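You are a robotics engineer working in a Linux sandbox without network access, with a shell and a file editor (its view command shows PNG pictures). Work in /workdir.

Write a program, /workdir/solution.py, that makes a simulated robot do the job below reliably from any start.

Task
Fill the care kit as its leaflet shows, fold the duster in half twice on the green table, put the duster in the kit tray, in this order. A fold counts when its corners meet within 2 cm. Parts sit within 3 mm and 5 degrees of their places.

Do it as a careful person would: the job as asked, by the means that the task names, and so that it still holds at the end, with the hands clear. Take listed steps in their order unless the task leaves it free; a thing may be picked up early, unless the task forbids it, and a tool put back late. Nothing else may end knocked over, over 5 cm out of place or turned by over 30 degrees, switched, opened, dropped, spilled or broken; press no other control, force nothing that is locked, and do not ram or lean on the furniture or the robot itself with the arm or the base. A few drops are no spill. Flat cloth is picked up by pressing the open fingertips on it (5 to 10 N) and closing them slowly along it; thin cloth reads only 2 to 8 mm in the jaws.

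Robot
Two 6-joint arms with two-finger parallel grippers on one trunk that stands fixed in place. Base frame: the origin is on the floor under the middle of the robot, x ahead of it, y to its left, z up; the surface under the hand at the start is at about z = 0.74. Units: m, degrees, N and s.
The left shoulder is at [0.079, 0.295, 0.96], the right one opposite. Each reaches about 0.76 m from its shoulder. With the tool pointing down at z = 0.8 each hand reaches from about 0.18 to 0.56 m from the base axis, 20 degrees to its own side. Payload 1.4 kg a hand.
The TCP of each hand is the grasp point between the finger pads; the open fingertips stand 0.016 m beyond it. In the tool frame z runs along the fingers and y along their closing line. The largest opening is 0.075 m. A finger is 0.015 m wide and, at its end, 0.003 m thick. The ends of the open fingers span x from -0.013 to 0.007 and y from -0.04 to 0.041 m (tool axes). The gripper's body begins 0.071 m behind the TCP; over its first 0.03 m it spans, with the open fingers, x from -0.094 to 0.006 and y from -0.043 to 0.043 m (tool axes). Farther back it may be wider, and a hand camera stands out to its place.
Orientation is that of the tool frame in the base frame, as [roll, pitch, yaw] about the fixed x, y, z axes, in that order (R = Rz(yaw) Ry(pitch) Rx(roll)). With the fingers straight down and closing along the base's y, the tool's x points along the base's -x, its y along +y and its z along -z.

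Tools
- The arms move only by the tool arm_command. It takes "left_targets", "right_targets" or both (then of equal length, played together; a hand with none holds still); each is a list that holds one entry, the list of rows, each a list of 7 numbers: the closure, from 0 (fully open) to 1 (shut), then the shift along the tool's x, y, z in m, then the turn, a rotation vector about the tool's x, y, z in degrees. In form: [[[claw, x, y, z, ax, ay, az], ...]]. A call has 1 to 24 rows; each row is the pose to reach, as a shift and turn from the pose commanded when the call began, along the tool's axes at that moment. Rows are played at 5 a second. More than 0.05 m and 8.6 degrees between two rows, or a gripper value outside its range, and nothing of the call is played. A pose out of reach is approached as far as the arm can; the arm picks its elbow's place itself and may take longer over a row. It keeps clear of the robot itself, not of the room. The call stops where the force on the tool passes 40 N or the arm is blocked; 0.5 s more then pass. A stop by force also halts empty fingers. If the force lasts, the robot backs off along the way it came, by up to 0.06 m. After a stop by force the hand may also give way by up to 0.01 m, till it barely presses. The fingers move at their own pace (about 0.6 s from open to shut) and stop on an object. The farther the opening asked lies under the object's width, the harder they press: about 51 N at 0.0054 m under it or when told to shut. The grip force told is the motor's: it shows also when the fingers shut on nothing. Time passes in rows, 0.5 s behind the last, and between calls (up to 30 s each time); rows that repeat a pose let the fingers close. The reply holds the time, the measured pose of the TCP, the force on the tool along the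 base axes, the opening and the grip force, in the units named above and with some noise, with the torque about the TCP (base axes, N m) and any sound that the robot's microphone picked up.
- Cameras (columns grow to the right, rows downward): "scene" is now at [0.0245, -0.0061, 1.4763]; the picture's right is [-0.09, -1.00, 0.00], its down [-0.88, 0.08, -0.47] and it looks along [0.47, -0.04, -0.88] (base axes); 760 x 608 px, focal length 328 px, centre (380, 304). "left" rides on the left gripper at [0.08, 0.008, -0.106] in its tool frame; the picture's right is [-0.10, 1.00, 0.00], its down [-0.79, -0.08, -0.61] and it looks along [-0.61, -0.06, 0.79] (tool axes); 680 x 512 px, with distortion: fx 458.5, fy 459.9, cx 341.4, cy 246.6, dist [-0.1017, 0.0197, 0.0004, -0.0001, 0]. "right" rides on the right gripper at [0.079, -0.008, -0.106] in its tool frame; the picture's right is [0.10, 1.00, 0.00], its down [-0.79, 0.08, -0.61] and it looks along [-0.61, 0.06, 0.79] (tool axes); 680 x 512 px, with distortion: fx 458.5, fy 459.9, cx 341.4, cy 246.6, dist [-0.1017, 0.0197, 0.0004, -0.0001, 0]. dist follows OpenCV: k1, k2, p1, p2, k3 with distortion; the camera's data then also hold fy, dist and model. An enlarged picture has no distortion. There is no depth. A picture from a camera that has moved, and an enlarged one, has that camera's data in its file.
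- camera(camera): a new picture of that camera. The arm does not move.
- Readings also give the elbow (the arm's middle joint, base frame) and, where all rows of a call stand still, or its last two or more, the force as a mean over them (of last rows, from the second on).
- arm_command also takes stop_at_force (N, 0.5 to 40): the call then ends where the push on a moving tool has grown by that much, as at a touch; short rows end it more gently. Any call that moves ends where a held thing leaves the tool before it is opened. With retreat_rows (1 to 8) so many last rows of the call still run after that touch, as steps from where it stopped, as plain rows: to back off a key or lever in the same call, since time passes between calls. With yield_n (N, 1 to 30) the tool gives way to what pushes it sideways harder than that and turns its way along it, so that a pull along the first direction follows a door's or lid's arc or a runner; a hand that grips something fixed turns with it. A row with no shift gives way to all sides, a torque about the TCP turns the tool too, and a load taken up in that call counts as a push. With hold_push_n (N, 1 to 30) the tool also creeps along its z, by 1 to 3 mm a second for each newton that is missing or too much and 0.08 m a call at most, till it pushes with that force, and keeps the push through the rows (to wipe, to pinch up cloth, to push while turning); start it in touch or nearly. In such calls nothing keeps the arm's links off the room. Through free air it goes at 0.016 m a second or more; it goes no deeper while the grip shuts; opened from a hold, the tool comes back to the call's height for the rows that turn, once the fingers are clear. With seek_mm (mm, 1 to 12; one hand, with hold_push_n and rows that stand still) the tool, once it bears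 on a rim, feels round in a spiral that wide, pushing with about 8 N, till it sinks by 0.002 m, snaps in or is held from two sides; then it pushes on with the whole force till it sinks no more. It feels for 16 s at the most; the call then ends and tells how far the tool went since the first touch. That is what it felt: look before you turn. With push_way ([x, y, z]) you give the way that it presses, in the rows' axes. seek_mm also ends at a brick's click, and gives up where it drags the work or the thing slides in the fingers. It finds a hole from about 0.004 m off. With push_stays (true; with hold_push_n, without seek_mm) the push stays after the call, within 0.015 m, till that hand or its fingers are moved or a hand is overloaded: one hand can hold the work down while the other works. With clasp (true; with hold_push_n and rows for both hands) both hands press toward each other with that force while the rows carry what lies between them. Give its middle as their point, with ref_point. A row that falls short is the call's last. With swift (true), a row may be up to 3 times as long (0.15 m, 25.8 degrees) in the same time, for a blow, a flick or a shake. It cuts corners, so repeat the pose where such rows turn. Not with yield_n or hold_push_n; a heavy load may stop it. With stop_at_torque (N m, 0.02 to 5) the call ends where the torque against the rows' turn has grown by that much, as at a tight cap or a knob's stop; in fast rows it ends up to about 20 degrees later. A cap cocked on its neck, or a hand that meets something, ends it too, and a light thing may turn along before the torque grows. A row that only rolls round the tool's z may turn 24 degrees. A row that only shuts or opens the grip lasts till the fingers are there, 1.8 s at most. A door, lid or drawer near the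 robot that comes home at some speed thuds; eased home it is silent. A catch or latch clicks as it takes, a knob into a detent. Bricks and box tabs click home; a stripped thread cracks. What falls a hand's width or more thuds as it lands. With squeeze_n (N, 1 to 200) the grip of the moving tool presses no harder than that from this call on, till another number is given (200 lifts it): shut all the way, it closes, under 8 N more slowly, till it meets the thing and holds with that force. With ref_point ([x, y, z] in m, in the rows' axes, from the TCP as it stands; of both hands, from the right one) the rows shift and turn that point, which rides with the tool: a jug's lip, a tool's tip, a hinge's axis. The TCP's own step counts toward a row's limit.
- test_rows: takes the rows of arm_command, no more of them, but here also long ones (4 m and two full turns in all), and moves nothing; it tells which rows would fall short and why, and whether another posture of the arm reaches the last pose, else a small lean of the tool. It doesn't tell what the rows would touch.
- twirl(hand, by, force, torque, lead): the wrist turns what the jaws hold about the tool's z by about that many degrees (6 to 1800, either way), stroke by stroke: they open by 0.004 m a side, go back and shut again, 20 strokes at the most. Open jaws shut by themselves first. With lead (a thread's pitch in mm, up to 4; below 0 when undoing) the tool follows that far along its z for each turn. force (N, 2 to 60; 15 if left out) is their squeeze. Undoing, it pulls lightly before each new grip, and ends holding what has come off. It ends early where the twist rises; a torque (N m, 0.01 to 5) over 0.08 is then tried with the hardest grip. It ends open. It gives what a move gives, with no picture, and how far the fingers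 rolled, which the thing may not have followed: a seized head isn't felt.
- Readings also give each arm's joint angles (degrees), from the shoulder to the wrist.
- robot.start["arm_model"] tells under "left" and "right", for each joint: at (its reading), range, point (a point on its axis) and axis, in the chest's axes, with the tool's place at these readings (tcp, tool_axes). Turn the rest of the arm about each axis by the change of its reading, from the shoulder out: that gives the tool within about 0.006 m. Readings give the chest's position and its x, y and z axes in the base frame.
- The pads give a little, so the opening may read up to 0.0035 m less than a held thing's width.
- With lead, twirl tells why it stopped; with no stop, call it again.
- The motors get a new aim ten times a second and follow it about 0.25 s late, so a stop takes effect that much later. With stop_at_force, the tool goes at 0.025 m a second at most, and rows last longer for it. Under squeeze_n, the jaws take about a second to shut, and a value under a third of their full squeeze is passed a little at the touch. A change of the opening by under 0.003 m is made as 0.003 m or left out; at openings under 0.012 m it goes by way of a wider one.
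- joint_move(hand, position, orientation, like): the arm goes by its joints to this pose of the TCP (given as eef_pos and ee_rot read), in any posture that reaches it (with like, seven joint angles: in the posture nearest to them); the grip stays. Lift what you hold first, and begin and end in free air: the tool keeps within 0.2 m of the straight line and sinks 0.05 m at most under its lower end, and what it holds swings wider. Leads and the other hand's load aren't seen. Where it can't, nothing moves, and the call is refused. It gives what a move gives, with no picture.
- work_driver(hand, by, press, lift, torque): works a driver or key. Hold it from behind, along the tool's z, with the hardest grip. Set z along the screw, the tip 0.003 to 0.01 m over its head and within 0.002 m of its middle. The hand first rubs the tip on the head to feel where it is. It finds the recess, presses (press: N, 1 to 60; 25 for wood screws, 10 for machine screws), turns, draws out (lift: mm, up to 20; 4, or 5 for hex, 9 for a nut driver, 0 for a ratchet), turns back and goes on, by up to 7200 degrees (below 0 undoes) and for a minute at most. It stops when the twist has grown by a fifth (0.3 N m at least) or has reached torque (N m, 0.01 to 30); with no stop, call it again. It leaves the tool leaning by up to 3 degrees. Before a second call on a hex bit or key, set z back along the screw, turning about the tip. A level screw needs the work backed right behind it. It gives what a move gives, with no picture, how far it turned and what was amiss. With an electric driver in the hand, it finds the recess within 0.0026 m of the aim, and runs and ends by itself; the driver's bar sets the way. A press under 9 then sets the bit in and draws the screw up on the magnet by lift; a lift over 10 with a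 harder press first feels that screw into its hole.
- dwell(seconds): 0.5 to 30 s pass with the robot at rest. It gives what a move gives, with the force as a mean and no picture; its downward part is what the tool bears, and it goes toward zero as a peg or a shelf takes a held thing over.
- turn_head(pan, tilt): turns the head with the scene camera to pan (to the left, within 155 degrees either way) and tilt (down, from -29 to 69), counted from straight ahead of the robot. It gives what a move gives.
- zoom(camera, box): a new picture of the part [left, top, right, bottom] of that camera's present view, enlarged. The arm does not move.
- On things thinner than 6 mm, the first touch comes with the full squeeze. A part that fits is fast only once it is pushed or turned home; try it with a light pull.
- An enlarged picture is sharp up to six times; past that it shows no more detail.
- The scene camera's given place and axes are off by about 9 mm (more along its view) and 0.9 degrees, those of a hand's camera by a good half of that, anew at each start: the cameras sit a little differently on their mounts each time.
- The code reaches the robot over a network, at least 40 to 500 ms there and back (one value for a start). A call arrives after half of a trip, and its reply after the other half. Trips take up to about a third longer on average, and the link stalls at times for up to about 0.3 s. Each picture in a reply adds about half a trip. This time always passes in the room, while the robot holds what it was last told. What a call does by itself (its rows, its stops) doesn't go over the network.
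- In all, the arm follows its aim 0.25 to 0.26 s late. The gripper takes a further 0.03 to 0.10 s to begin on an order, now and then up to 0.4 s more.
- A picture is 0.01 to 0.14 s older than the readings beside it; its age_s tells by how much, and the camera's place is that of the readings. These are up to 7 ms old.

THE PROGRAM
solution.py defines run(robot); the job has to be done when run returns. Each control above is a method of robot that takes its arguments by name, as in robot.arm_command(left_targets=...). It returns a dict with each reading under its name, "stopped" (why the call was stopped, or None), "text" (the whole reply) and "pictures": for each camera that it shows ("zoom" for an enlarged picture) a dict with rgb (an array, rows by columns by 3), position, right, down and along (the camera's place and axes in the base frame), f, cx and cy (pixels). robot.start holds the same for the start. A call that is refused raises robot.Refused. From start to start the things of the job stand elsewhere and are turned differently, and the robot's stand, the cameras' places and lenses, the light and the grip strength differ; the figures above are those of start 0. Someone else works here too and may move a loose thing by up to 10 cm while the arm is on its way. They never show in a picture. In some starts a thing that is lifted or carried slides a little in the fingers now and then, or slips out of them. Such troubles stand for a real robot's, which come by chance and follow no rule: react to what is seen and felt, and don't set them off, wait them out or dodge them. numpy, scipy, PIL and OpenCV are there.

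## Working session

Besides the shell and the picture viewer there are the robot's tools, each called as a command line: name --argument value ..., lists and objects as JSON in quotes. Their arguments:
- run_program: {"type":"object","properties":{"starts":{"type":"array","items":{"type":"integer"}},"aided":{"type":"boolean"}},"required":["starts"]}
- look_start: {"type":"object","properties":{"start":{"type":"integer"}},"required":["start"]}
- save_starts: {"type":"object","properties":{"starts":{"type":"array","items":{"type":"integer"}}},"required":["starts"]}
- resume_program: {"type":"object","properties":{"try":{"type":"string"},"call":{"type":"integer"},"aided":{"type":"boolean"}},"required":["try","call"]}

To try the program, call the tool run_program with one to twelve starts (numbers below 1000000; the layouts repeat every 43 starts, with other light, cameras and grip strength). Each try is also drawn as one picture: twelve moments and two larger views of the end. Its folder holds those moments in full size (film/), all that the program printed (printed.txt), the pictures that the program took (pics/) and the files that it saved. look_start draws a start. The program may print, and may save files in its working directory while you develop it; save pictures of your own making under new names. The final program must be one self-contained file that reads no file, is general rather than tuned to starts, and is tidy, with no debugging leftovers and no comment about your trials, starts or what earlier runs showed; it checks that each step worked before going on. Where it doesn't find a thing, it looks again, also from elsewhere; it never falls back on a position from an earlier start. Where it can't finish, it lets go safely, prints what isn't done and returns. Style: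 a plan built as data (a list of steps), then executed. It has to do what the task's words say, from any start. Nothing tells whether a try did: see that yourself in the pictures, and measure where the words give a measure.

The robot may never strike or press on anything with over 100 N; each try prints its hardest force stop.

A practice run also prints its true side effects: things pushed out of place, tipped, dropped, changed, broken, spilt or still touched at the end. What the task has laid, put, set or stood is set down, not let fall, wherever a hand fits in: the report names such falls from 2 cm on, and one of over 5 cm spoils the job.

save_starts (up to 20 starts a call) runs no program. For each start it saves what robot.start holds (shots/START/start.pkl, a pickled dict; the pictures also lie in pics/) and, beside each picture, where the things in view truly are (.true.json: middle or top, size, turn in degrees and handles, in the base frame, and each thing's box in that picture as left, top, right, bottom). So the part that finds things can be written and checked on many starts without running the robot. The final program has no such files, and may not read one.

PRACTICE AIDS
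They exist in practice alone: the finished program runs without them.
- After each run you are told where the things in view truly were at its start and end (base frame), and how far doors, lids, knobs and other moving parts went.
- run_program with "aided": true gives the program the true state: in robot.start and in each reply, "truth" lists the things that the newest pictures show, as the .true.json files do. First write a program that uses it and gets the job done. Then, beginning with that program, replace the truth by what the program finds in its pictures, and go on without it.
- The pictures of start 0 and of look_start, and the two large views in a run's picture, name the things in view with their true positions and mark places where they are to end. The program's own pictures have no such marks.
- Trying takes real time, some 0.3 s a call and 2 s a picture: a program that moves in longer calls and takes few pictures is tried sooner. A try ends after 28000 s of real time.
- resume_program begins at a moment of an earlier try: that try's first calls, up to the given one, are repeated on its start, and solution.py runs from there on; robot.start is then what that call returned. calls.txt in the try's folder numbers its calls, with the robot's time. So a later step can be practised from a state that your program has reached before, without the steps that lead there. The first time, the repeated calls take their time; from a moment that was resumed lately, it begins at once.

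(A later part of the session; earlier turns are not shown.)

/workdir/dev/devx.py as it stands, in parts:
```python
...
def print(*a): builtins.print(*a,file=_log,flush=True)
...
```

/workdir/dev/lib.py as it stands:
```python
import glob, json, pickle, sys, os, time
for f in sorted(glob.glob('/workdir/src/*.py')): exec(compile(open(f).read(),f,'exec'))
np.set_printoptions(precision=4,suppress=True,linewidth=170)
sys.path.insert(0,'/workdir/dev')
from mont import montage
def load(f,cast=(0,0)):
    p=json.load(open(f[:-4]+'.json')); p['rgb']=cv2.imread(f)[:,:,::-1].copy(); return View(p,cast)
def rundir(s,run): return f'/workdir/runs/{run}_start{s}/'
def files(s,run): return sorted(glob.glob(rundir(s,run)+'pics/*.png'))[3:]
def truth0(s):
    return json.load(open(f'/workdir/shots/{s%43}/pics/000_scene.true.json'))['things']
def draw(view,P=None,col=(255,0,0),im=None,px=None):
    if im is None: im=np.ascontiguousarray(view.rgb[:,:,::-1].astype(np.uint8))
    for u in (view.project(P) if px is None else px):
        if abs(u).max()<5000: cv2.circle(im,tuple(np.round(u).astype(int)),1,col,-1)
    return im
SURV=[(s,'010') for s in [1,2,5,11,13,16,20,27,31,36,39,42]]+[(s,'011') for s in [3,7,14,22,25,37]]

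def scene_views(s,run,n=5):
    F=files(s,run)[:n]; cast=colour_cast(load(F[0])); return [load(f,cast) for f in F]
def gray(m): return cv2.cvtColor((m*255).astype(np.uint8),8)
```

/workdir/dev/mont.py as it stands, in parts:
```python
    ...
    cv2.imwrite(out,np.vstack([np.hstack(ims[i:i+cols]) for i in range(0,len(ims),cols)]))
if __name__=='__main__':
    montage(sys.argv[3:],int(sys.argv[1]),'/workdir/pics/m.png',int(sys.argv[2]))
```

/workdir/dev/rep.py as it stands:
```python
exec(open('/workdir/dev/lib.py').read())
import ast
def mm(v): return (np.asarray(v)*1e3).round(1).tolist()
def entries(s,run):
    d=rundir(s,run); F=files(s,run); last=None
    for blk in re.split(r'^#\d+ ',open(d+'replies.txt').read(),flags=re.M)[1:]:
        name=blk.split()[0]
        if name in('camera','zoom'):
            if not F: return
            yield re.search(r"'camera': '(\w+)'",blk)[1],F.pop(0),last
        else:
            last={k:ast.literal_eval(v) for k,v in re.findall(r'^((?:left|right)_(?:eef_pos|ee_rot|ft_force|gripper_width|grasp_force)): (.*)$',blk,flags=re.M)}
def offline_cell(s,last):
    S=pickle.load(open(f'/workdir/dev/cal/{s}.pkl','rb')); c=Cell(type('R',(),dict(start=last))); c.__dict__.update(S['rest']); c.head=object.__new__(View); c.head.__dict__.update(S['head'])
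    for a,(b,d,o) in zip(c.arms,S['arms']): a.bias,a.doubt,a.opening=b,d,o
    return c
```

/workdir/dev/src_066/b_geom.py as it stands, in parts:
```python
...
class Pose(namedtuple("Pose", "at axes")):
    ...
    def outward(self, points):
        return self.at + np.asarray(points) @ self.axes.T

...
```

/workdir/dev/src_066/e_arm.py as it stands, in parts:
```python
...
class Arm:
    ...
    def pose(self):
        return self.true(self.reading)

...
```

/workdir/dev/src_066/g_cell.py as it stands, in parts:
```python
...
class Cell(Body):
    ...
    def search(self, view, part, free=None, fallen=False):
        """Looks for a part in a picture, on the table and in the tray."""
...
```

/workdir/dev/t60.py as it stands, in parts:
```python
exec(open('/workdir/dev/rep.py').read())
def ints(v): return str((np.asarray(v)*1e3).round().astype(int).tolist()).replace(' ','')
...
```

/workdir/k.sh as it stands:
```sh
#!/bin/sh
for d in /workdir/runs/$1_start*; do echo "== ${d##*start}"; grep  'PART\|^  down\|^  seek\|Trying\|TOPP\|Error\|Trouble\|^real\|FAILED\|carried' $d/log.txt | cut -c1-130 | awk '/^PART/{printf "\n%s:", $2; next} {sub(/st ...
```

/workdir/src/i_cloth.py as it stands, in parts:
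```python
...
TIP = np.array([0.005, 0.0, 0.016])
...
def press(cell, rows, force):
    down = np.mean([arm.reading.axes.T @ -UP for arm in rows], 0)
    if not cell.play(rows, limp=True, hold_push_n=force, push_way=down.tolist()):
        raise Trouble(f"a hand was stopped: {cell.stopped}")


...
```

View /workdir/pics/m.png

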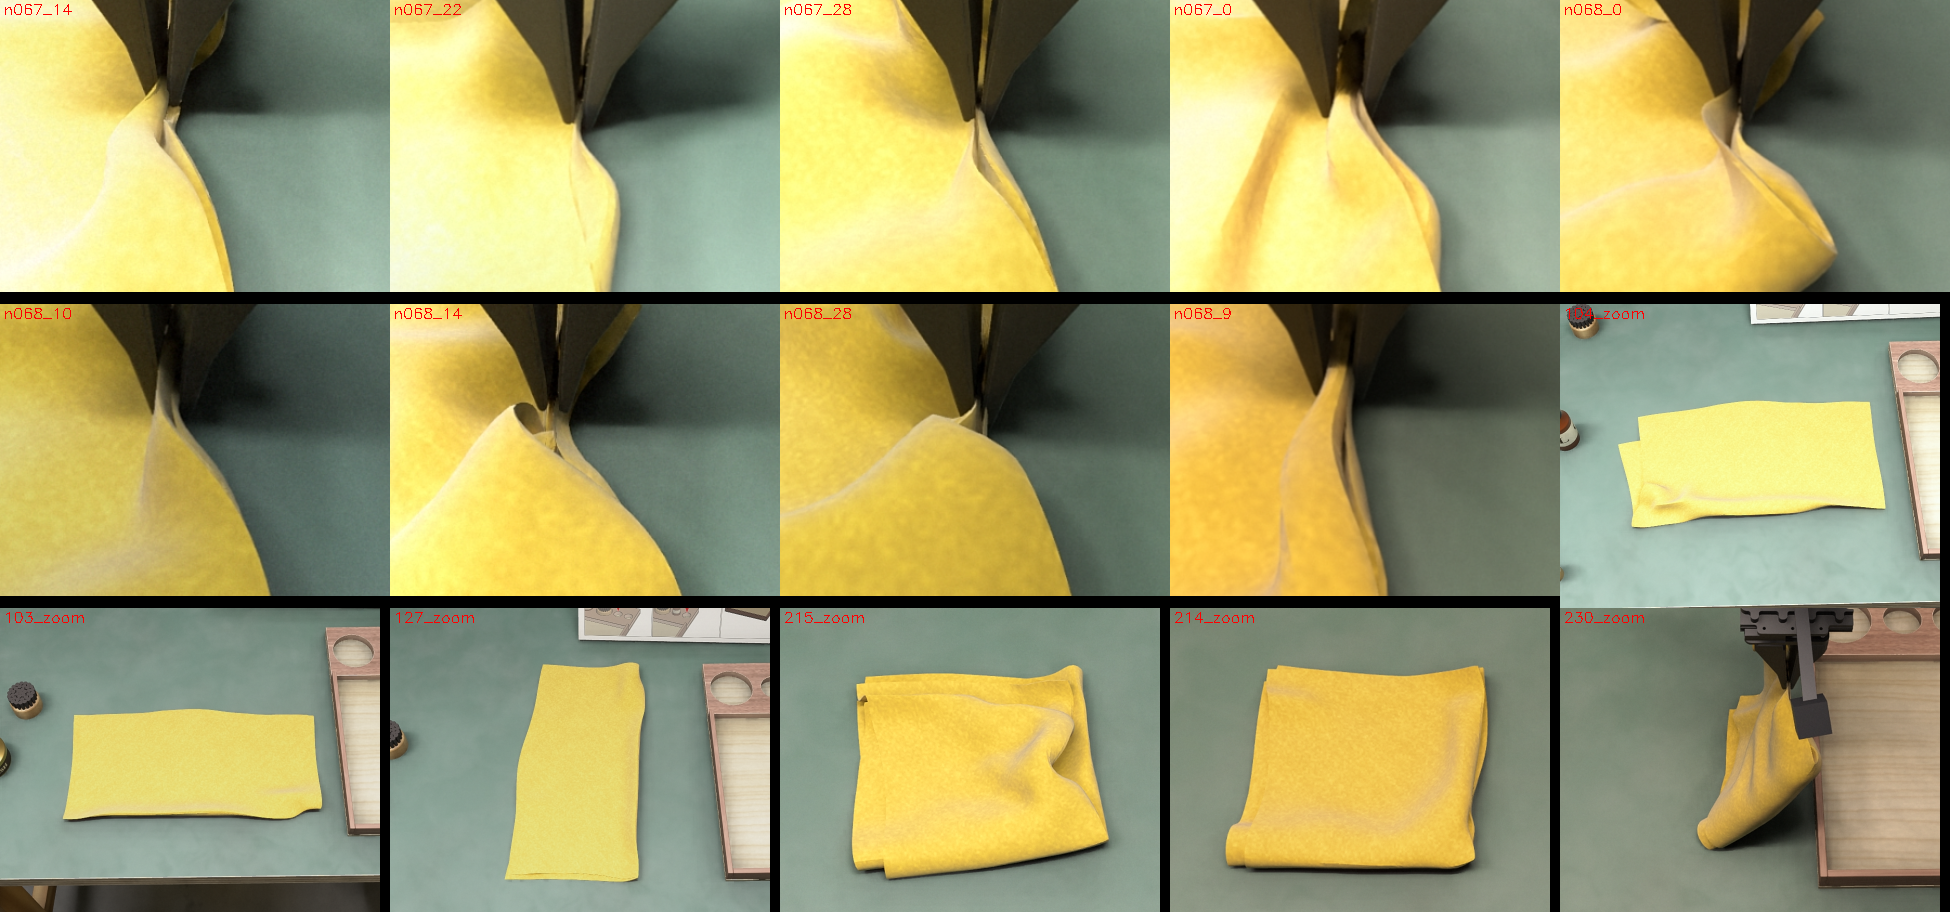

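```bash
cd /workdir && cat > dev/t61.py <<'E'
exec(open('/workdir/dev/rep.py').read())
def ints(v): return str((np.asarray(v)*1e3).round().astype(int).tolist()).replace(' ','')
def calls(s,run):
    for blk in re.split(r'^#(?=\d+ )',open(rundir(s,run)+'replies.txt').read(),flags=re.M)[1:]:
        last={k:ast.literal_eval(v) for k,v in re.findall(r'^((?:left|right)_(?:eef_pos|ee_rot|ft_force|gripper_width|grasp_force)): (.*)$',blk,flags=re.M)}
        st=re.search(r'stopped in.*',blk)
        yield blk.split('\n')[0],last,st and st[0][:70]
def show(s,run,a,b,nth=0):
    C=list(calls(s,run)); i=[k for k,x in enumerate(C) if 'hold_push' in x[0]][nth]
    for h,last,st in C[i+a:i+b]:
        if not last: continue
        c=offline_cell(s,last); print(h.split()[0],re.sub(r"[{}' ]|_targets",'',h.split(' ',2)[2])[:16],*[f"{ints(x.pose.outward(TIP)-[0,0,.74])} t{np.degrees(np.arcsin(x.pose.axes[2,1])):.0f} w{x.width*1e3:.1f} F{x.force.round().astype(int).tolist()}" for x in c.arms],st or '')
if __name__=='__main__':
    for s in sys.argv[2].split(): print('==',s); show(int(s),sys.argv[1],int(sys.argv[3]),int(sys.argv[4]),int(sys.argv[5]) if len(sys.argv)>5 else 0)
E
python3 dev/t61.py 068 "0 10 28 9" -1 8
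```

```text
== 0
76 left:1,right:1 [410,180,5] t-0 w37.0 F[3, -1, -1] [422,-93,5] t-0 w37.0 F[-1, 0, -2] 
77 left:20,right:20 [413,179,0] t0 w1.8 F[2, -1, 8] [424,-91,-1] t-0 w1.8 F[1, 0, 6] 
78 left:16,right:16 [557,171,171] t11 w1.8 F[-6, 1, -2] [558,-104,172] t-12 w1.8 F[-6, -2, -2] 
79 left:24,right:24 [352,175,9] t30 w1.8 F[2, -3, -2] [353,-102,9] t-30 w1.8 F[2, 4, -2] 
80 left:4,right:4 [352,183,9] t30 w22.2 F[0, 0, 1] [352,-113,8] t-30 w22.5 F[0, 2, -1] 
81 left:7,right:7 [322,194,49] t30 w22.5 F[2, -1, -2] [324,-125,47] t-30 w22.5 F[1, 1, -2] 
82 left:3,right:3 [321,277,79] t30 w22.5 F[2, 0, -2] [323,-204,78] t-30 w22.5 F[2, 2, 0] 
83 left:19,swift:Tr [131,558,223] t0 w22.5 F[0, -1, 0] [323,-204,78] t-30 w22.5 F[1, 1, 0] 
84 right:19,swift:T [131,558,223] t0 w22.5 F[0, -2, 0] [129,-559,226] t-0 w22.5 F[1, 2, -2] 
== 10
76 left:1 [469,219,5] t-0 w37.0 F[-2, -1, -1] [489,-53,5] t-0 w37.0 F[-3, -2, 1] 
77 left:20,right:20 [472,218,1] t0 w1.9 F[-2, 0, 7] [489,-52,-2] t0 w1.9 F[3, 1, 8] 
78 left:14,right:14 [558,208,172] t11 w1.9 F[4, 0, 0] [559,-66,171] t-17 w1.9 F[-7, -3, -3] 
79 left:24,right:24 [351,211,6] t30 w1.9 F[0, -1, 1] [354,-66,6] t-30 w1.9 F[2, 2, -1] 
80 left:4,right:4 [351,217,7] t31 w21.8 F[-3, 0, 2] [354,-72,5] t-31 w21.8 F[-1, 0, 5] 
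81 left:8,right:8 [320,230,48] t30 w21.8 F[2, -1, -2] [322,-84,46] t-31 w22.2 F[2, 2, -2] 
82 left:4,right:4 [320,311,78] t30 w21.8 F[1, 0, -2] [322,-166,76] t-31 w22.2 F[3, 2, -1] 
83 left:18,swift:Tr [129,556,225] t0 w21.8 F[0, -2, 0] [321,-166,76] t-31 w22.2 F[1, 1, -1] 
84 right:19,swift:T [130,556,225] t0 w21.8 F[-1, -1, -1] [130,-558,226] t-1 w22.2 F[1, 3, -1] 
== 28
75 left:1 [409,179,5] t-0 w37.0 F[-2, 0, -1] [463,-88,5] t0 w37.0 F[-3, -2, 1] 
76 left:20,right:20 [412,178,1] t1 w1.8 F[0, 1, 9] [464,-88,-2] t-0 w1.7 F[0, 0, 8] 
77 left:16,right:16 [559,158,171] t11 w1.8 F[-7, 1, -1] [558,-119,171] t-11 w1.7 F[-3, -1, -1] 
78 left:24,right:24 [351,159,8] t30 w1.8 F[1, -1, 0] [353,-118,7] t-30 w1.7 F[2, 2, -1] 
79 left:4,right:4 [351,165,7] t30 w21.8 F[-2, 0, 2] [353,-123,6] t-30 w21.7 F[0, 1, 0] 
80 left:8,right:8 [322,177,49] t30 w21.8 F[2, 0, -2] [323,-135,48] t-30 w21.7 F[2, 0, -2] 
81 left:3,right:3 [318,259,79] t30 w21.8 F[0, 1, -1] [323,-216,79] t-31 w21.7 F[2, 1, -1] 
82 left:19,swift:Tr [129,556,224] t0 w21.8 F[0, -2, -2] [323,-217,79] t-31 w21.7 F[2, 0, -2] 
83 right:19,swift:T [129,556,224] t0 w21.8 F[0, -2, -1] [131,-556,225] t-1 w21.7 F[0, 2, -1] 
== 9
76 right:1 [503,297,5] t0 w37.0 F[0, -1, 1] [525,24,2] t1 w37.0 F[5, 2, -1] 
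77 left:20,right:20 [505,298,0] t1 w1.8 F[-1, 0, 7] [530,30,-1] t-1 w1.6 F[3, 1, 7] 
78 left:13,right:13 [557,273,169] t11 w1.8 F[4, 1, 0] [557,-2,166] t-20 w1.6 F[5, 3, 2] 
79 left:24,right:24 [353,277,6] t30 w1.9 F[0, 0, 2] [353,-1,8] t-30 w1.6 F[0, 1, 2] 
80 left:4,right:4 [354,281,7] t31 w21.7 F[-1, 0, 0] [354,-5,8] t-31 w21.7 F[0, -1, 1] 
81 left:8,right:8 [325,294,48] t31 w21.7 F[2, 0, -2] [324,-19,48] t-31 w21.7 F[2, 3, -2] 
82 left:3,right:3 [324,376,78] t31 w21.7 F[0, 0, 0] [323,-99,80] t-31 w21.7 F[2, 1, -2] 
83 right:19,swift:T [323,376,78] t31 w21.7 F[0, 0, 0] [134,-558,226] t-1 w21.7 F[0, 3, 0] 
84 left:17,swift:Tr [129,556,223] t0 w21.7 F[1, 1, 1] [134,-558,227] t-1 w21.7 F[0, 2, -1] 
```

```bash
cd /workdir && ls && wc -l src/*.py dev/cb.py dev/cc.py dev/devx.py dev/ka.py && cat src/i_cloth.py
```

```text
__pycache__
dev
k.sh
lg.sh
mk.sh
pics
q.sh
runs
shots
solution.py
src
start0
summ.py
v.sh
w.sh
   10 src/a_head.py
  124 src/b_geom.py
  143 src/c_view.py
  148 src/d_things.py
  137 src/d_tray.py
  282 src/e_arm.py
  175 src/g_cell.py
  315 src/h_kit.py
  177 src/i_cloth.py
  166 src/j_fold.py
   21 dev/cb.py
   16 dev/cc.py
   53 dev/devx.py
   36 dev/ka.py
 1803 total

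# ---------------------------------------------------------------- handling cloth

TIP = np.array([0.005, 0.0, 0.016])
AHEAD, LEFT = np.eye(3)[:2]

# How a pinch begins: the opening, the push, and at an edge how far outside it one finger stands and how much higher the other.
Pinch = namedtuple("Pinch", "opening force outside rise")


def toward(degrees):
    return about_z(degrees)[:, 0]


def hand_at(tip, heading, lean, tilt=0.0):
    """The pose with the fingertips at a place. Tilt swings the tips to the left of the heading."""
    return placing(TIP, tip, turned(toward(heading) * np.radians(tilt)) @ attitude(heading, lean))


def roomiest(cell, arm, poses):
    """Of poses in order of preference, the first that leaves room for the hand and its arm, else the best."""
    best = -np.inf, None
    for pose in poses:
        room = min(room_for(arm, pose), clearance(cell, pose.outward(HAND)))
        best = max(best, (room, pose), key=lambda option: option[0])
        if room > 0.006:
            break
    if best[0] < 0.006: print('   tight', mm(best[0])) #D
    if best[0] < -0.012:
        raise Trouble(f"the duster lies where the {arm.name} hand has no room")
    return best[1]


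def level_hand(cell, arm, tip, heading, lean, turns=0):
    """A pose with a level closing line, as near to this heading and lean as there is room for."""
    options = sorted((more + 1.3 * abs(turn), more, turn) for more in range(0, 39 - lean, 3) for turn in range(-turns, turns + 1, 5))
    return roomiest(cell, arm, (hand_at(tip, heading + turn, lean + more) for _, more, turn in options))


def facing(cell, middle, across, half, lean, tilt):
    """Both hands facing each other, their tips swung ahead by as near to the tilt as each has room for."""
    swings = sorted(range(-45, 46, 3), key=lambda swing: abs(swing - tilt))
    return {arm: roomiest(cell, arm, (hand_at(middle + across * half * arm.side, bearing(-across * arm.side), lean, swing * arm.side)
                                      for swing in swings)) for arm in cell.arms}


def follow(cell, way, step):
    if not cell.move({arm: [poses[arm] for poses in way] for arm in way[0]}, step, limp=True):
        raise Trouble(f"a hand was stopped: {cell.stopped}")


def press(cell, rows, force):
    down = np.mean([arm.reading.axes.T @ -UP for arm in rows], 0)
    if not cell.play(rows, limp=True, hold_push_n=force, push_way=down.tolist()):
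        raise Trouble(f"a hand was stopped: {cell.stopped}")


def edge_pose(cell, arm, edge, inward, heading, lean, grip):
    """The pose to pinch all layers at a point of an edge: one finger stands on the table outside it, the other on the cloth."""
    tip = at_height(edge + inward * (grip.opening / 2 - grip.outside), TABLE_Z + grip.rise / 2)
    return level_hand(cell, arm, tip, heading, lean).turned_about(tip, turned(np.cross(inward, UP) * grip.rise / grip.opening))


def hover(cell, poses, opening):
    """Brings the fingertips from anywhere to a little above their poses, and sees that the duster is still there."""
    cell.grip(list(poses), opening)
    for arm, pose in poses.items():
        cell.travel(arm, arm.drawn_in(pose.shifted(-pose.axes[:, 2] * 0.06)))
    follow(cell, [{arm: pose.shifted(UP * 0.028) for arm, pose in poses.items()}], 0.012)
    points, tangents = cell.rim
    view = cell.from_head(points.mean(0), 0.27)
    bare = sample(greenness(view), view.project(points + np.cross(UP, tangents) * 0.008)[None]).mean()
    print('   bare', round(float(bare), 3)) #D
    if bare > 0.12:
        raise Trouble("the duster is no longer where it was")


def touch(cell, poses):
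    low = {arm: pose.shifted(UP * 0.005) for arm, pose in poses.items()}
    follow(cell, [{arm: pose.shifted(UP * 0.015) for arm, pose in low.items()}, low], 0.012)
    cell.settle(low)


def pinch(cell, poses, grip):
    """Presses the open fingertips on the cloth and closes them slowly along it."""
    touch(cell, poses)
    openings = [grip.opening] * 7 + list(np.linspace(grip.opening, 0, int(grip.opening / 0.0036) + 1)[1:]) + [0.0] * 3
    press(cell, {arm: [(arm.reading, width) for width in openings] for arm in poses}, grip.force)
    print('   pinch', [(ints(a.pose.outward(TIP) - p.outward(TIP)), mm(a.width), round(a.squeeze)) for a, p in poses.items()]) #D


def holds_cloth(arm):
    return 0.001 < arm.width < 0.014


def check_hold(arms):
    for arm in arms:
        if not holds_cloth(arm):
            raise Trouble(f"the duster is not in the {arm.name} hand")


def let_go(cell, arms, opening, way):
    """Opens a little, and takes the fingers off the cloth along the given shifts."""
    cell.grip(arms, opening, int(opening / 0.005), limp=True)
    follow(cell, [{arm: arm.drawn_in(arm.pose.shifted(shift - arm.pose.axes[:, 2] * back)) for arm in arms} for back, shift in way], 0.008)


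def withdraw(cell, arms):
    """Takes empty hands up, apart and aside."""
    apart = unit(flat(cell.left.pose.at - cell.right.pose.at)) * 0.03 + LEFT * 0.05
    follow(cell, [{arm: arm.drawn_in(arm.pose.shifted(UP * 0.03 + apart * arm.side * (len(arms) - 1))) for arm in arms}], 0.03)
    for arm in sorted(arms, key=lambda arm: arm.pose.at[0]):
        cell.park(arm)


def slide(cell, way, opening):
    """Presses fingertips lightly on the cloth and takes them along a way, which all its layers follow."""
    hover(cell, way[0], opening)
    touch(cell, way[0])
    press(cell, {arm: [(arm.reading, opening)] * 7 for arm in way[0]}, 3)
    sunk_by = {arm: UP * (arm.pose.outward(TIP) - pose.outward(TIP)) for arm, pose in way[0].items()}
    press(cell, {arm: [(arm.aim(poses[arm].shifted(shift)), opening) for poses in way[1:] + way[-1:] * 2]
                 for arm, shift in sunk_by.items()}, 3)
    follow(cell, [{arm: arm.pose.shifted(UP * 0.04) for arm in sunk_by}], 0.01)
    withdraw(cell, list(sunk_by))


def lie_of_duster(cell):
    """Looks at the duster. Returns its corners, its middle, the way across it to the left and the way along it."""
    cell.survey_duster()
    corners = duster_corners(cell.rim)
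    across = unit(flat(corners[0] + corners[3] - corners[1] - corners[2]))
    along = unit(flat(corners[2] + corners[3] - corners[0] - corners[1]))
    return corners, at_height(corners.mean(0), TABLE_Z), across, along


def rim_point(cell, at, inward):
    """Where a line through a point enters the duster's outline."""
    points = cell.rim[0] - at
    return at_height(at + inward * (points[np.abs(points @ np.cross(UP, inward)) < 0.01] @ inward).min(), TABLE_Z)


def glance(cell, arm):
    """Looks with a hand's camera. Returns a function that tells of spots on the table: 1 duster, 0 bare, NaN hidden."""
    def cover(spots):
        pixels = view.project(spots)
        return np.where(view.shows(pixels), sample(image, pixels)[..., 0], np.nan)

    view = cell.from_hand(arm)
    view = view.placed(*arm.camera(view, arm.bias))
    warm = np.maximum(np.clip((view.tones[..., 1] - view.tones[..., 2] - 0.15) / 0.1, 0, 1), view.smooth[..., 0] > 250)
    image = np.where(arm.free_of_hand(view) > 0.5, warm, np.nan).astype(np.float32)
    return cover


def grid(at, first, first_range, second, second_range, pitch=0.001):
    a, b = (np.arange(*span, pitch) for span in (first_range, second_range))
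    return at_height(at, DUSTER_Z) + a[:, None, None] * first + b[:, None] * second


def edge_seen(cover, near, inward, reach=0.025):
    """Where a line through a point is seen to enter the duster, or None."""
    spots = grid(near, inward, (-reach, reach), np.cross(UP, inward), (-0.002, 0.0021), 0.0005)
    shown = cover(spots).mean(1)
    steps = np.flatnonzero((shown[:-1] < 0.5) & (shown[1:] >= 0.5))
    return spots[steps[0]:steps[0] + 2].mean((0, 1)) if len(steps) else None


def corner_seen(cover, near, first, second, reach):
    """The duster's corner that points between two directions."""
    spots = grid(near, first, (-reach, reach), second, (-reach, reach))
    spots = spots[largest_patch(cover(spots) > 0.5)]
    if len(spots) > 100:
        corner = spots[(spots @ (first + second)).argmax()]
        if cover(grid(corner, first, (0.003, 0.006), second, (0.003, 0.006))).mean() < 0.2:
            return corner
    raise Trouble("the duster's corner was not seen")
```

```bash
cd /workdir && cat src/j_fold.py && cat dev/cb.py dev/cc.py
```

```text
# ---------------------------------------------------------------- folding and stowing the duster

MIDDLE_PINCH, END_PINCH, STACK_PINCH = Pinch(0.037, 6, 0.0, 0.0), Pinch(0.048, 8, 0.006, 0.0005), Pinch(0.04, 7, 0.006, 0.003)
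END_LEAN, HEM, LAYING_TILT = 28, 0.02, -25
COMPARTMENT, COMPARTMENT_SIZE = np.array([-0.041, 0.0, TRAY_FLOOR]), np.array([0.222, 0.224])


def fold_across(cell):
    """Lifts the duster by its middle line until both halves hang, and lays them down toward the robot."""
    def hands(at, tilt, line=LEFT):
        return facing(cell, at, line, half + 0.004, 16, tilt)

    corners, middle, across, _ = lie_of_duster(cell)
    half = norm(corners[0] + corners[3] - corners[1] - corners[2]) / 4 - 0.025
    end = np.array([np.clip(0.35, cell.table[0] - 0.258, cell.table[0] - 0.178), max(0.0, cell.table[1] + 0.045), TABLE_Z + 0.008])
    top = at_height(end + AHEAD * 0.21, TABLE_Z + 0.175)
    poses = {arm: level_hand(cell, arm, middle + across * half * arm.side, bearing(-across * arm.side), 16, 35) for arm in cell.arms}
    hover(cell, poses, MIDDLE_PINCH.opening)
    pinch(cell, poses, MIDDLE_PINCH)
    check_hold(cell.arms)
    follow(cell, [{arm: pose.shifted(UP * 0.03) for arm, pose in poses.items()},
                  hands(at_height(middle * 0.7 + top * 0.3, top[2]), 0, across), hands(top, 12)], 0.02)
    follow(cell, [hands((top + end) / 2 + (0.01, 0, -0.008), 18), hands(end + (0.02, 0, 0.006), 30), hands(end, 30)], 0.012)
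    let_go(cell, cell.arms, 0.022, [(0.012, AHEAD * -0.003), (0.05, AHEAD * -0.006)])
    withdraw(cell, cell.arms)


def turn_strip(cell):
    """Turns the folded strip with two fingertips until it runs away from the robot, its open side to the left."""
    def hand(arm, share):
        tip = middle + (goal - middle) * (min(1.0, 1.5 * share), np.clip(2 * share - 1, 0, 1), 0.0)
        tip = tip - arm.side * toward(turn * (1 - share) - 15) * (0.1 + 0.002 * share)
        straight = arm.heading_to(tip)
        heading = 0.45 * straight - 0.55 * 90 * arm.side
        poses = [hand_at(tip, np.interp(lean, (34, 48), (heading, straight)), lean) for lean in range(22, 45)]
        return next((pose for pose in poses if arm.reaches(pose, 0.015)), hand_at(tip, straight, 44))

    corners, middle, across, along = lie_of_duster(cell)
    turn = bearing(along if norm(corners[3] - corners[0]) > norm(corners[1] - corners[0]) else -across)
    goal = np.array([cell.table[0] - 0.105, max(0.0, cell.table[1] + 0.025), TABLE_Z])
    shares = np.linspace(0, 1, 5 + int(max(abs(turn) / 5, norm(goal - middle) / 0.008)))
    slide(cell, [{arm: hand(arm, share) for arm in cell.arms} for share in shares], 0.0)


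def take_near_end(cell, corners, along, across):
    """Pinches both layers at both near corners of the strip. Returns how far the open corner stands out beside the left hand."""
    def poses_for(arms):
        return {arm: edge_pose(cell, arm, edges[arm], along, bearing(-across * arm.side), END_LEAN, grip) for arm in arms}

    def caught(arm):
        left_behind = glance(cell, arm)(grid(edges[arm], along, (0.003, 0.016), across, (-0.008, 0.008))) > 0.5
        print('   left behind', arm.name, round(left_behind.mean(), 2), ints(arm.pose.outward(TIP) - edges[arm])); tag(cell, f'{arm.name}lift{len(V.setdefault("n", []))}') #D
        return holds_cloth(arm) and left_behind.mean() < 0.2

    corner, grip = corners[0], END_PINCH
    grip = grip._replace(**V.get('end', {})) #D
    edges = {cell.left: rim_point(cell, corner - across * 0.014, along), cell.right: rim_point(cell, corners[1] + across * 0.018, along)}
    hover(cell, poses_for(cell.arms), grip.opening)
    empty = cell.arms
    for _ in range(3):
        for arm in empty:
            cover = glance(cell, arm)
            tag(cell, f'{arm.name}hover{len(V.setdefault("n", []))}') #D
            if arm is cell.left:
                corner = corner_seen(cover, corner, -along, across, 0.03)
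            edge = edge_seen(cover, corner - across * 0.014 if arm is cell.left else edges[arm], along)
            print('   edge', arm.name, edge is not None and ints(edge - edges[arm]), 'corner', ints(corner - corners[0])) #D
            edges[arm] = edges[arm] if edge is None else edge
        if V.pop('probe', 0): probe(cell, edges, along, across) #D
        pinch(cell, poses_for(empty), grip)
        low = {arm: arm.pose.shifted(UP * 0.004) for arm in cell.arms}
        ahead = max(0.024 - (pose.outward(TIP) - edges[arm]) @ along for arm, pose in low.items())
        follow(cell, [{arm: pose.shifted(UP * 0.022 + along * max(ahead, 0.004)) for arm, pose in low.items()}], 0.008)
        empty = [arm for arm in cell.arms if not caught(arm)]
        D = cloth(cell, 'lifted', corner, .1); print('  held', rel(D[NEAR], cell.left.pose.outward(TIP), along, across)); V['n'].append(1) #D
        if not empty:
            return (corner - cell.left.pose.outward(TIP)) @ across
        follow(cell, [low], 0.008)
        grip = END_PINCH._replace(rise=grip.rise + 0.0005)
        let_go(cell, empty, grip.opening, [(0.0, UP * 0.025)])
    raise Trouble("the fingers did not catch both layers of the duster")


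def far_end(cell, near, along, across):
    """The strip's far open corner and the way along its far edge to the left, as the left hand's camera sees them."""
    cover = glance(cell, cell.left)
    corner = corner_seen(cover, near, along, across, 0.06)
    points = [edge_seen(cover, corner - across * way, -along) for way in np.arange(0.01, 0.125, 0.005)]
    points = np.array([point - corner for point in points if point is not None])
    print('   far edge points', len(points)); tag(cell, 'far') #D
    if len(points) < 8:
        return corner, across
    skew, offset = stats.theilslopes(points @ along, points @ across)[:2]
    return corner + along * offset, unit(across + along * skew)


def fold_lengthwise(cell):
    """Lays the strip's near end over on its far end.

    The pinch leaves the hem standing up. So the hands take it anew by its faces, bend it back, and lay it down again.
    """
    def hands(ahead, height, tilt):
        return facing(cell, end + along * ahead + UP * height, across, half, END_LEAN, tilt)

    corners, _, _, along = lie_of_duster(cell)
    across = np.cross(UP, along)
    beside = take_near_end(cell, corners, along, across)
    left, right = (at_height(arm.pose.outward(TIP), TABLE_Z) for arm in cell.arms)
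    start, half = (left + right) / 2, (left - right) @ across / 2
    end = start + along * (max(cell.table[0] - 0.143, min(cell.table[0] - 0.121, 0.43)) - start[0]) / along[0]
    back = (start - end) @ along
    follow(cell, [hands((back - 0.125) / 2, 0.095, 10), hands(-0.125, 0.17, 12)], 0.015)
    follow(cell, [hands(-0.1, 0.135, 5), hands(-0.07, 0.075, LAYING_TILT * 0.7), hands(-0.04, 0.03, LAYING_TILT),
                  hands(-0.015, 0.016, LAYING_TILT), hands(0.0, 0.012, LAYING_TILT)], 0.012)

    cell.grip(cell.arms, 0.026, 4, limp=True)
    cell.left.opening = cell.right.opening = 0.044
    follow(cell, [hands(0.011, 0.014, LAYING_TILT / 2), hands(0.018, 0.014, 0)], 0.005)
    cell.settle(hands(0.018, 0.008, 0), 0.001, 2)
    cell.grip(cell.arms, 0.0, 8, limp=True)
    cell.grip(cell.arms, 0.0, limp=True)
    check_hold(cell.arms)
    corner, far_edge = far_end(cell, end + along * 0.06 + across * (half + 0.015), along, across)
    D = cloth(cell, 'regrip', end, .13); print('  regrip', mm([a.width for a in cell.arms]), 'held', rel(D[NEAR], cell.left.pose.outward(TIP), along, across), 'beside', mm(beside), 'far', rel(D[FAR], corner, along, across), 'at', mm((corner - end) @ along), 'skew', round(bearing(far_edge) - bearing(across), 1)) #D
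    follow(cell, [hands(0.008, 0.03, 0), hands(-0.028, 0.035, LAYING_TILT * 0.4), hands(-0.047, 0.022, LAYING_TILT),
                  hands(-0.047, 0.01, LAYING_TILT)], 0.008)
    follow(cell, [hands(-0.047, 0.04, LAYING_TILT / 2), hands(-0.09, 0.11, 0)], 0.012)

    across, along = far_edge, np.cross(far_edge, UP)
    Z = V.get('Z', .022) #D
    end = at_height(corner - along * HEM - across * (half + beside), TABLE_Z)
    follow(cell, [hands(-0.065, 0.085, LAYING_TILT * 0.7), hands(-0.03, Z + 0.025, LAYING_TILT), hands(-0.01, Z + 0.006, LAYING_TILT),
                  hands(0.0, Z, LAYING_TILT)], 0.01)
    cell.settle(hands(0.0, Z, LAYING_TILT), 0.0015, 2)
    D = cloth(cell, 'relaid', end, .13); glance(cell, cell.left); tag(cell, 'relaidh'); print('  relaid', rel(D, at_height(cell.left.pose.outward(TIP), TABLE_Z), along, across), 'tip', ints(cell.left.pose.outward(TIP) - end - across * half), 'tilt', round(np.degrees(np.arcsin(cell.left.pose.axes[2, 1])))) #D
    let_go(cell, cell.arms, 0.036, [(0.0, UP * 0.03 + along * 0.006)])
    withdraw(cell, cell.arms)


def stow(cell):
    """Takes the folded duster by its closed right side and draws it over the tray's wall."""
    def hand(aside, height):
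        return {arm: level_hand(cell, arm, at_height(tray.outward(COMPARTMENT + LEFT * aside), TABLE_Z + height), bearing(tray.axes[:, 0]), 10)}

    cell.survey_tray()
    arm, tray = cell.right, level_pose(cell.tray)
    _, middle, across, _ = lie_of_duster(cell)
    grip, H = STACK_PINCH._replace(**V.get('stack', {})), V.get('H', .09) #D
    middle = middle + np.cross(across, UP) * V.get('along', 0) #D
    pose = edge_pose(cell, arm, rim_point(cell, middle, across), across, bearing(across) - 90, 10, grip)
    hover(cell, {arm: pose}, grip.opening)
    pinch(cell, {arm: pose}, grip)
    check_hold([arm])
    glance(cell, arm); tag(cell, 'nip'); state(cell, 'nipped', middle, .13) #D
    pose = arm.pose
    aside = min(tray.inward(pose.outward(TIP))[1] - 0.03, 0.14)
    follow(cell, [{arm: pose.shifted(UP * 0.02)}, {arm: arm.drawn_in(pose.shifted(UP * H * 0.7 - across * 0.01))}, hand(aside, H)], 0.008)
    state(cell, 'up', tray.outward(COMPARTMENT + LEFT * .17), .17) #D
    follow(cell, [hand(0.08, H), hand(H * 0.85 - 0.07, H)], 0.008)
    state(cell, 'across', tray.outward(COMPARTMENT + LEFT * .07), .17) #D
    follow(cell, [hand(-0.012, 0.07), hand(-0.04, 0.035), hand(-0.06, 0.016), hand(-0.065, 0.012)], 0.008)
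    state(cell, 'laid', tray.outward(COMPARTMENT), .17) #D
    let_go(cell, [arm], 0.03, [(0.012, UP * 0), (0.05, UP * 0)])
    withdraw(cell, [arm])

V={}; NEAR,FAR=[0,3],[1,2]
def ints(v): return str((np.asarray(v)*1e3).round().astype(int).tolist()).replace(' ','')
def spread(C): return mm(max(norm(p-q) for p in C for q in C))
def cloth(c,tg,at=None,w=.25):
    T=shot(c,c.rim[0].mean(0) if at is None else at,w); t=[t for t in T if t['name']=='duster'][0]; c.top=round((t['top_z']-.74)*1e3); c.open=t['lies_open']; tag(c,tg)
    return to_map(c,t['own_corners'])
def state(c,tg,at,w=.15):
    D=cloth(c,tg,at,w); print(' ',tg,'top',c.top,'S',spread(D),ints(D[1:]-D[0])); return D
def ready_cloth(robot):
    c,s=ready(robot); c.survey_tray(); c.seated=set(PARTS); c.parts={p:standing(hole_floor(c.tray,p)) for p in PARTS}; return c,s
def rel(D,o,n,u): return ints(np.c_[(D-o)@n,(D-o)@u,D[:,2]-o[2]])
def shape(c):
    c.survey_duster(); P=c.rim[0][:,:2].astype(np.float32); K=duster_corners(c.rim); (x,y),(a,b),t=cv2.minAreaRect(P*1000)
    return f'sides {ints(norm(K-np.roll(K,-1,0)))} box {a:.0f}x{b:.0f} fill {cv2.contourArea(P*1000)/a/b:.2f} at {x:.0f},{y:.0f}'
def gaps(c,tg):
    s=shape(c); C=cloth(c,tg); print(tg,'GAPS',ints((C[3]-C[0])[:2]),ints((C[2]-C[1])[:2]),'angle',round(bearing(C[1]+C[2]-C[0]-C[3])),s)
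def whole(c):
    fold_across(c); gaps(c,'fold1'); turn_strip(c); gaps(c,'turned')
    fold_lengthwise(c); print(shape(c)); state(c,'FOLD2',c.rim[0].mean(0),.13)
    stow(c); print(shape(c)); T=level_pose(c.tray); state(c,'TRAY',T.outward(COMPARTMENT),.17); P=T.inward(c.rim[0])-COMPARTMENT; print('  in tray',ints(P.min(0)[:2]),ints(P.max(0)[:2]))
def probe(c,edges,along,across):
    for rise in (0,.001,.002,.003):
        g=Pinch(.064,8,.022,rise*.064/.048); P={a:edge_pose(c,a,edges[a],along,bearing(-across*a.side),END_LEAN,g) for a in c.arms}
        c.grip(c.arms,g.opening); low={a:p.shifted(UP*.005) for a,p in P.items()}; follow(c,[low],.012); c.settle(low)
        press(c,{a:[(a.reading,g.opening)]*7 for a in P},8); A={a:a.pose for a in P}
        press(c,{a:[(a.reading,w) for w in (.064,.064,.0604,.0568,.0532,.0496,.0496)] for a in P},8)
        print('  probe',rise,[(mm((a.pose.outward(TIP)-A[a].outward(TIP))@along),'z',mm(A[a].outward(TIP)[2]-.74),'r',mm(A[a].axes[2,1]*np.sign(A[a].axes[:,1]@along)*.048),mm(a.width)) for a in P])
        follow(c,[{a:p.shifted(UP*.014) for a,p in P.items()}],.012)
    c.grip(c.arms,.048); follow(c,[{a:p.shifted(UP*.028) for a,p in P.items()}],.012)
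    for a in c.arms:
        e=edge_seen(glance(c,a),edges[a],along); print('   moved',ints(e-edges[a])); edges[a]=e
def experiment(robot):
    c,s=ready_cloth(robot)
    r,Z,H={14:(.0015,.022,.13),28:(.0015,.016,.15),10:(.0025,.028,.11),22:(.0025,.022,.13),0:(.0015,.022,.15),9:(.0025,.028,.13)}[s]
    V.update(end=dict(rise=r),Z=Z,H=H,probe=1); print('V',V)
    whole(c)
```

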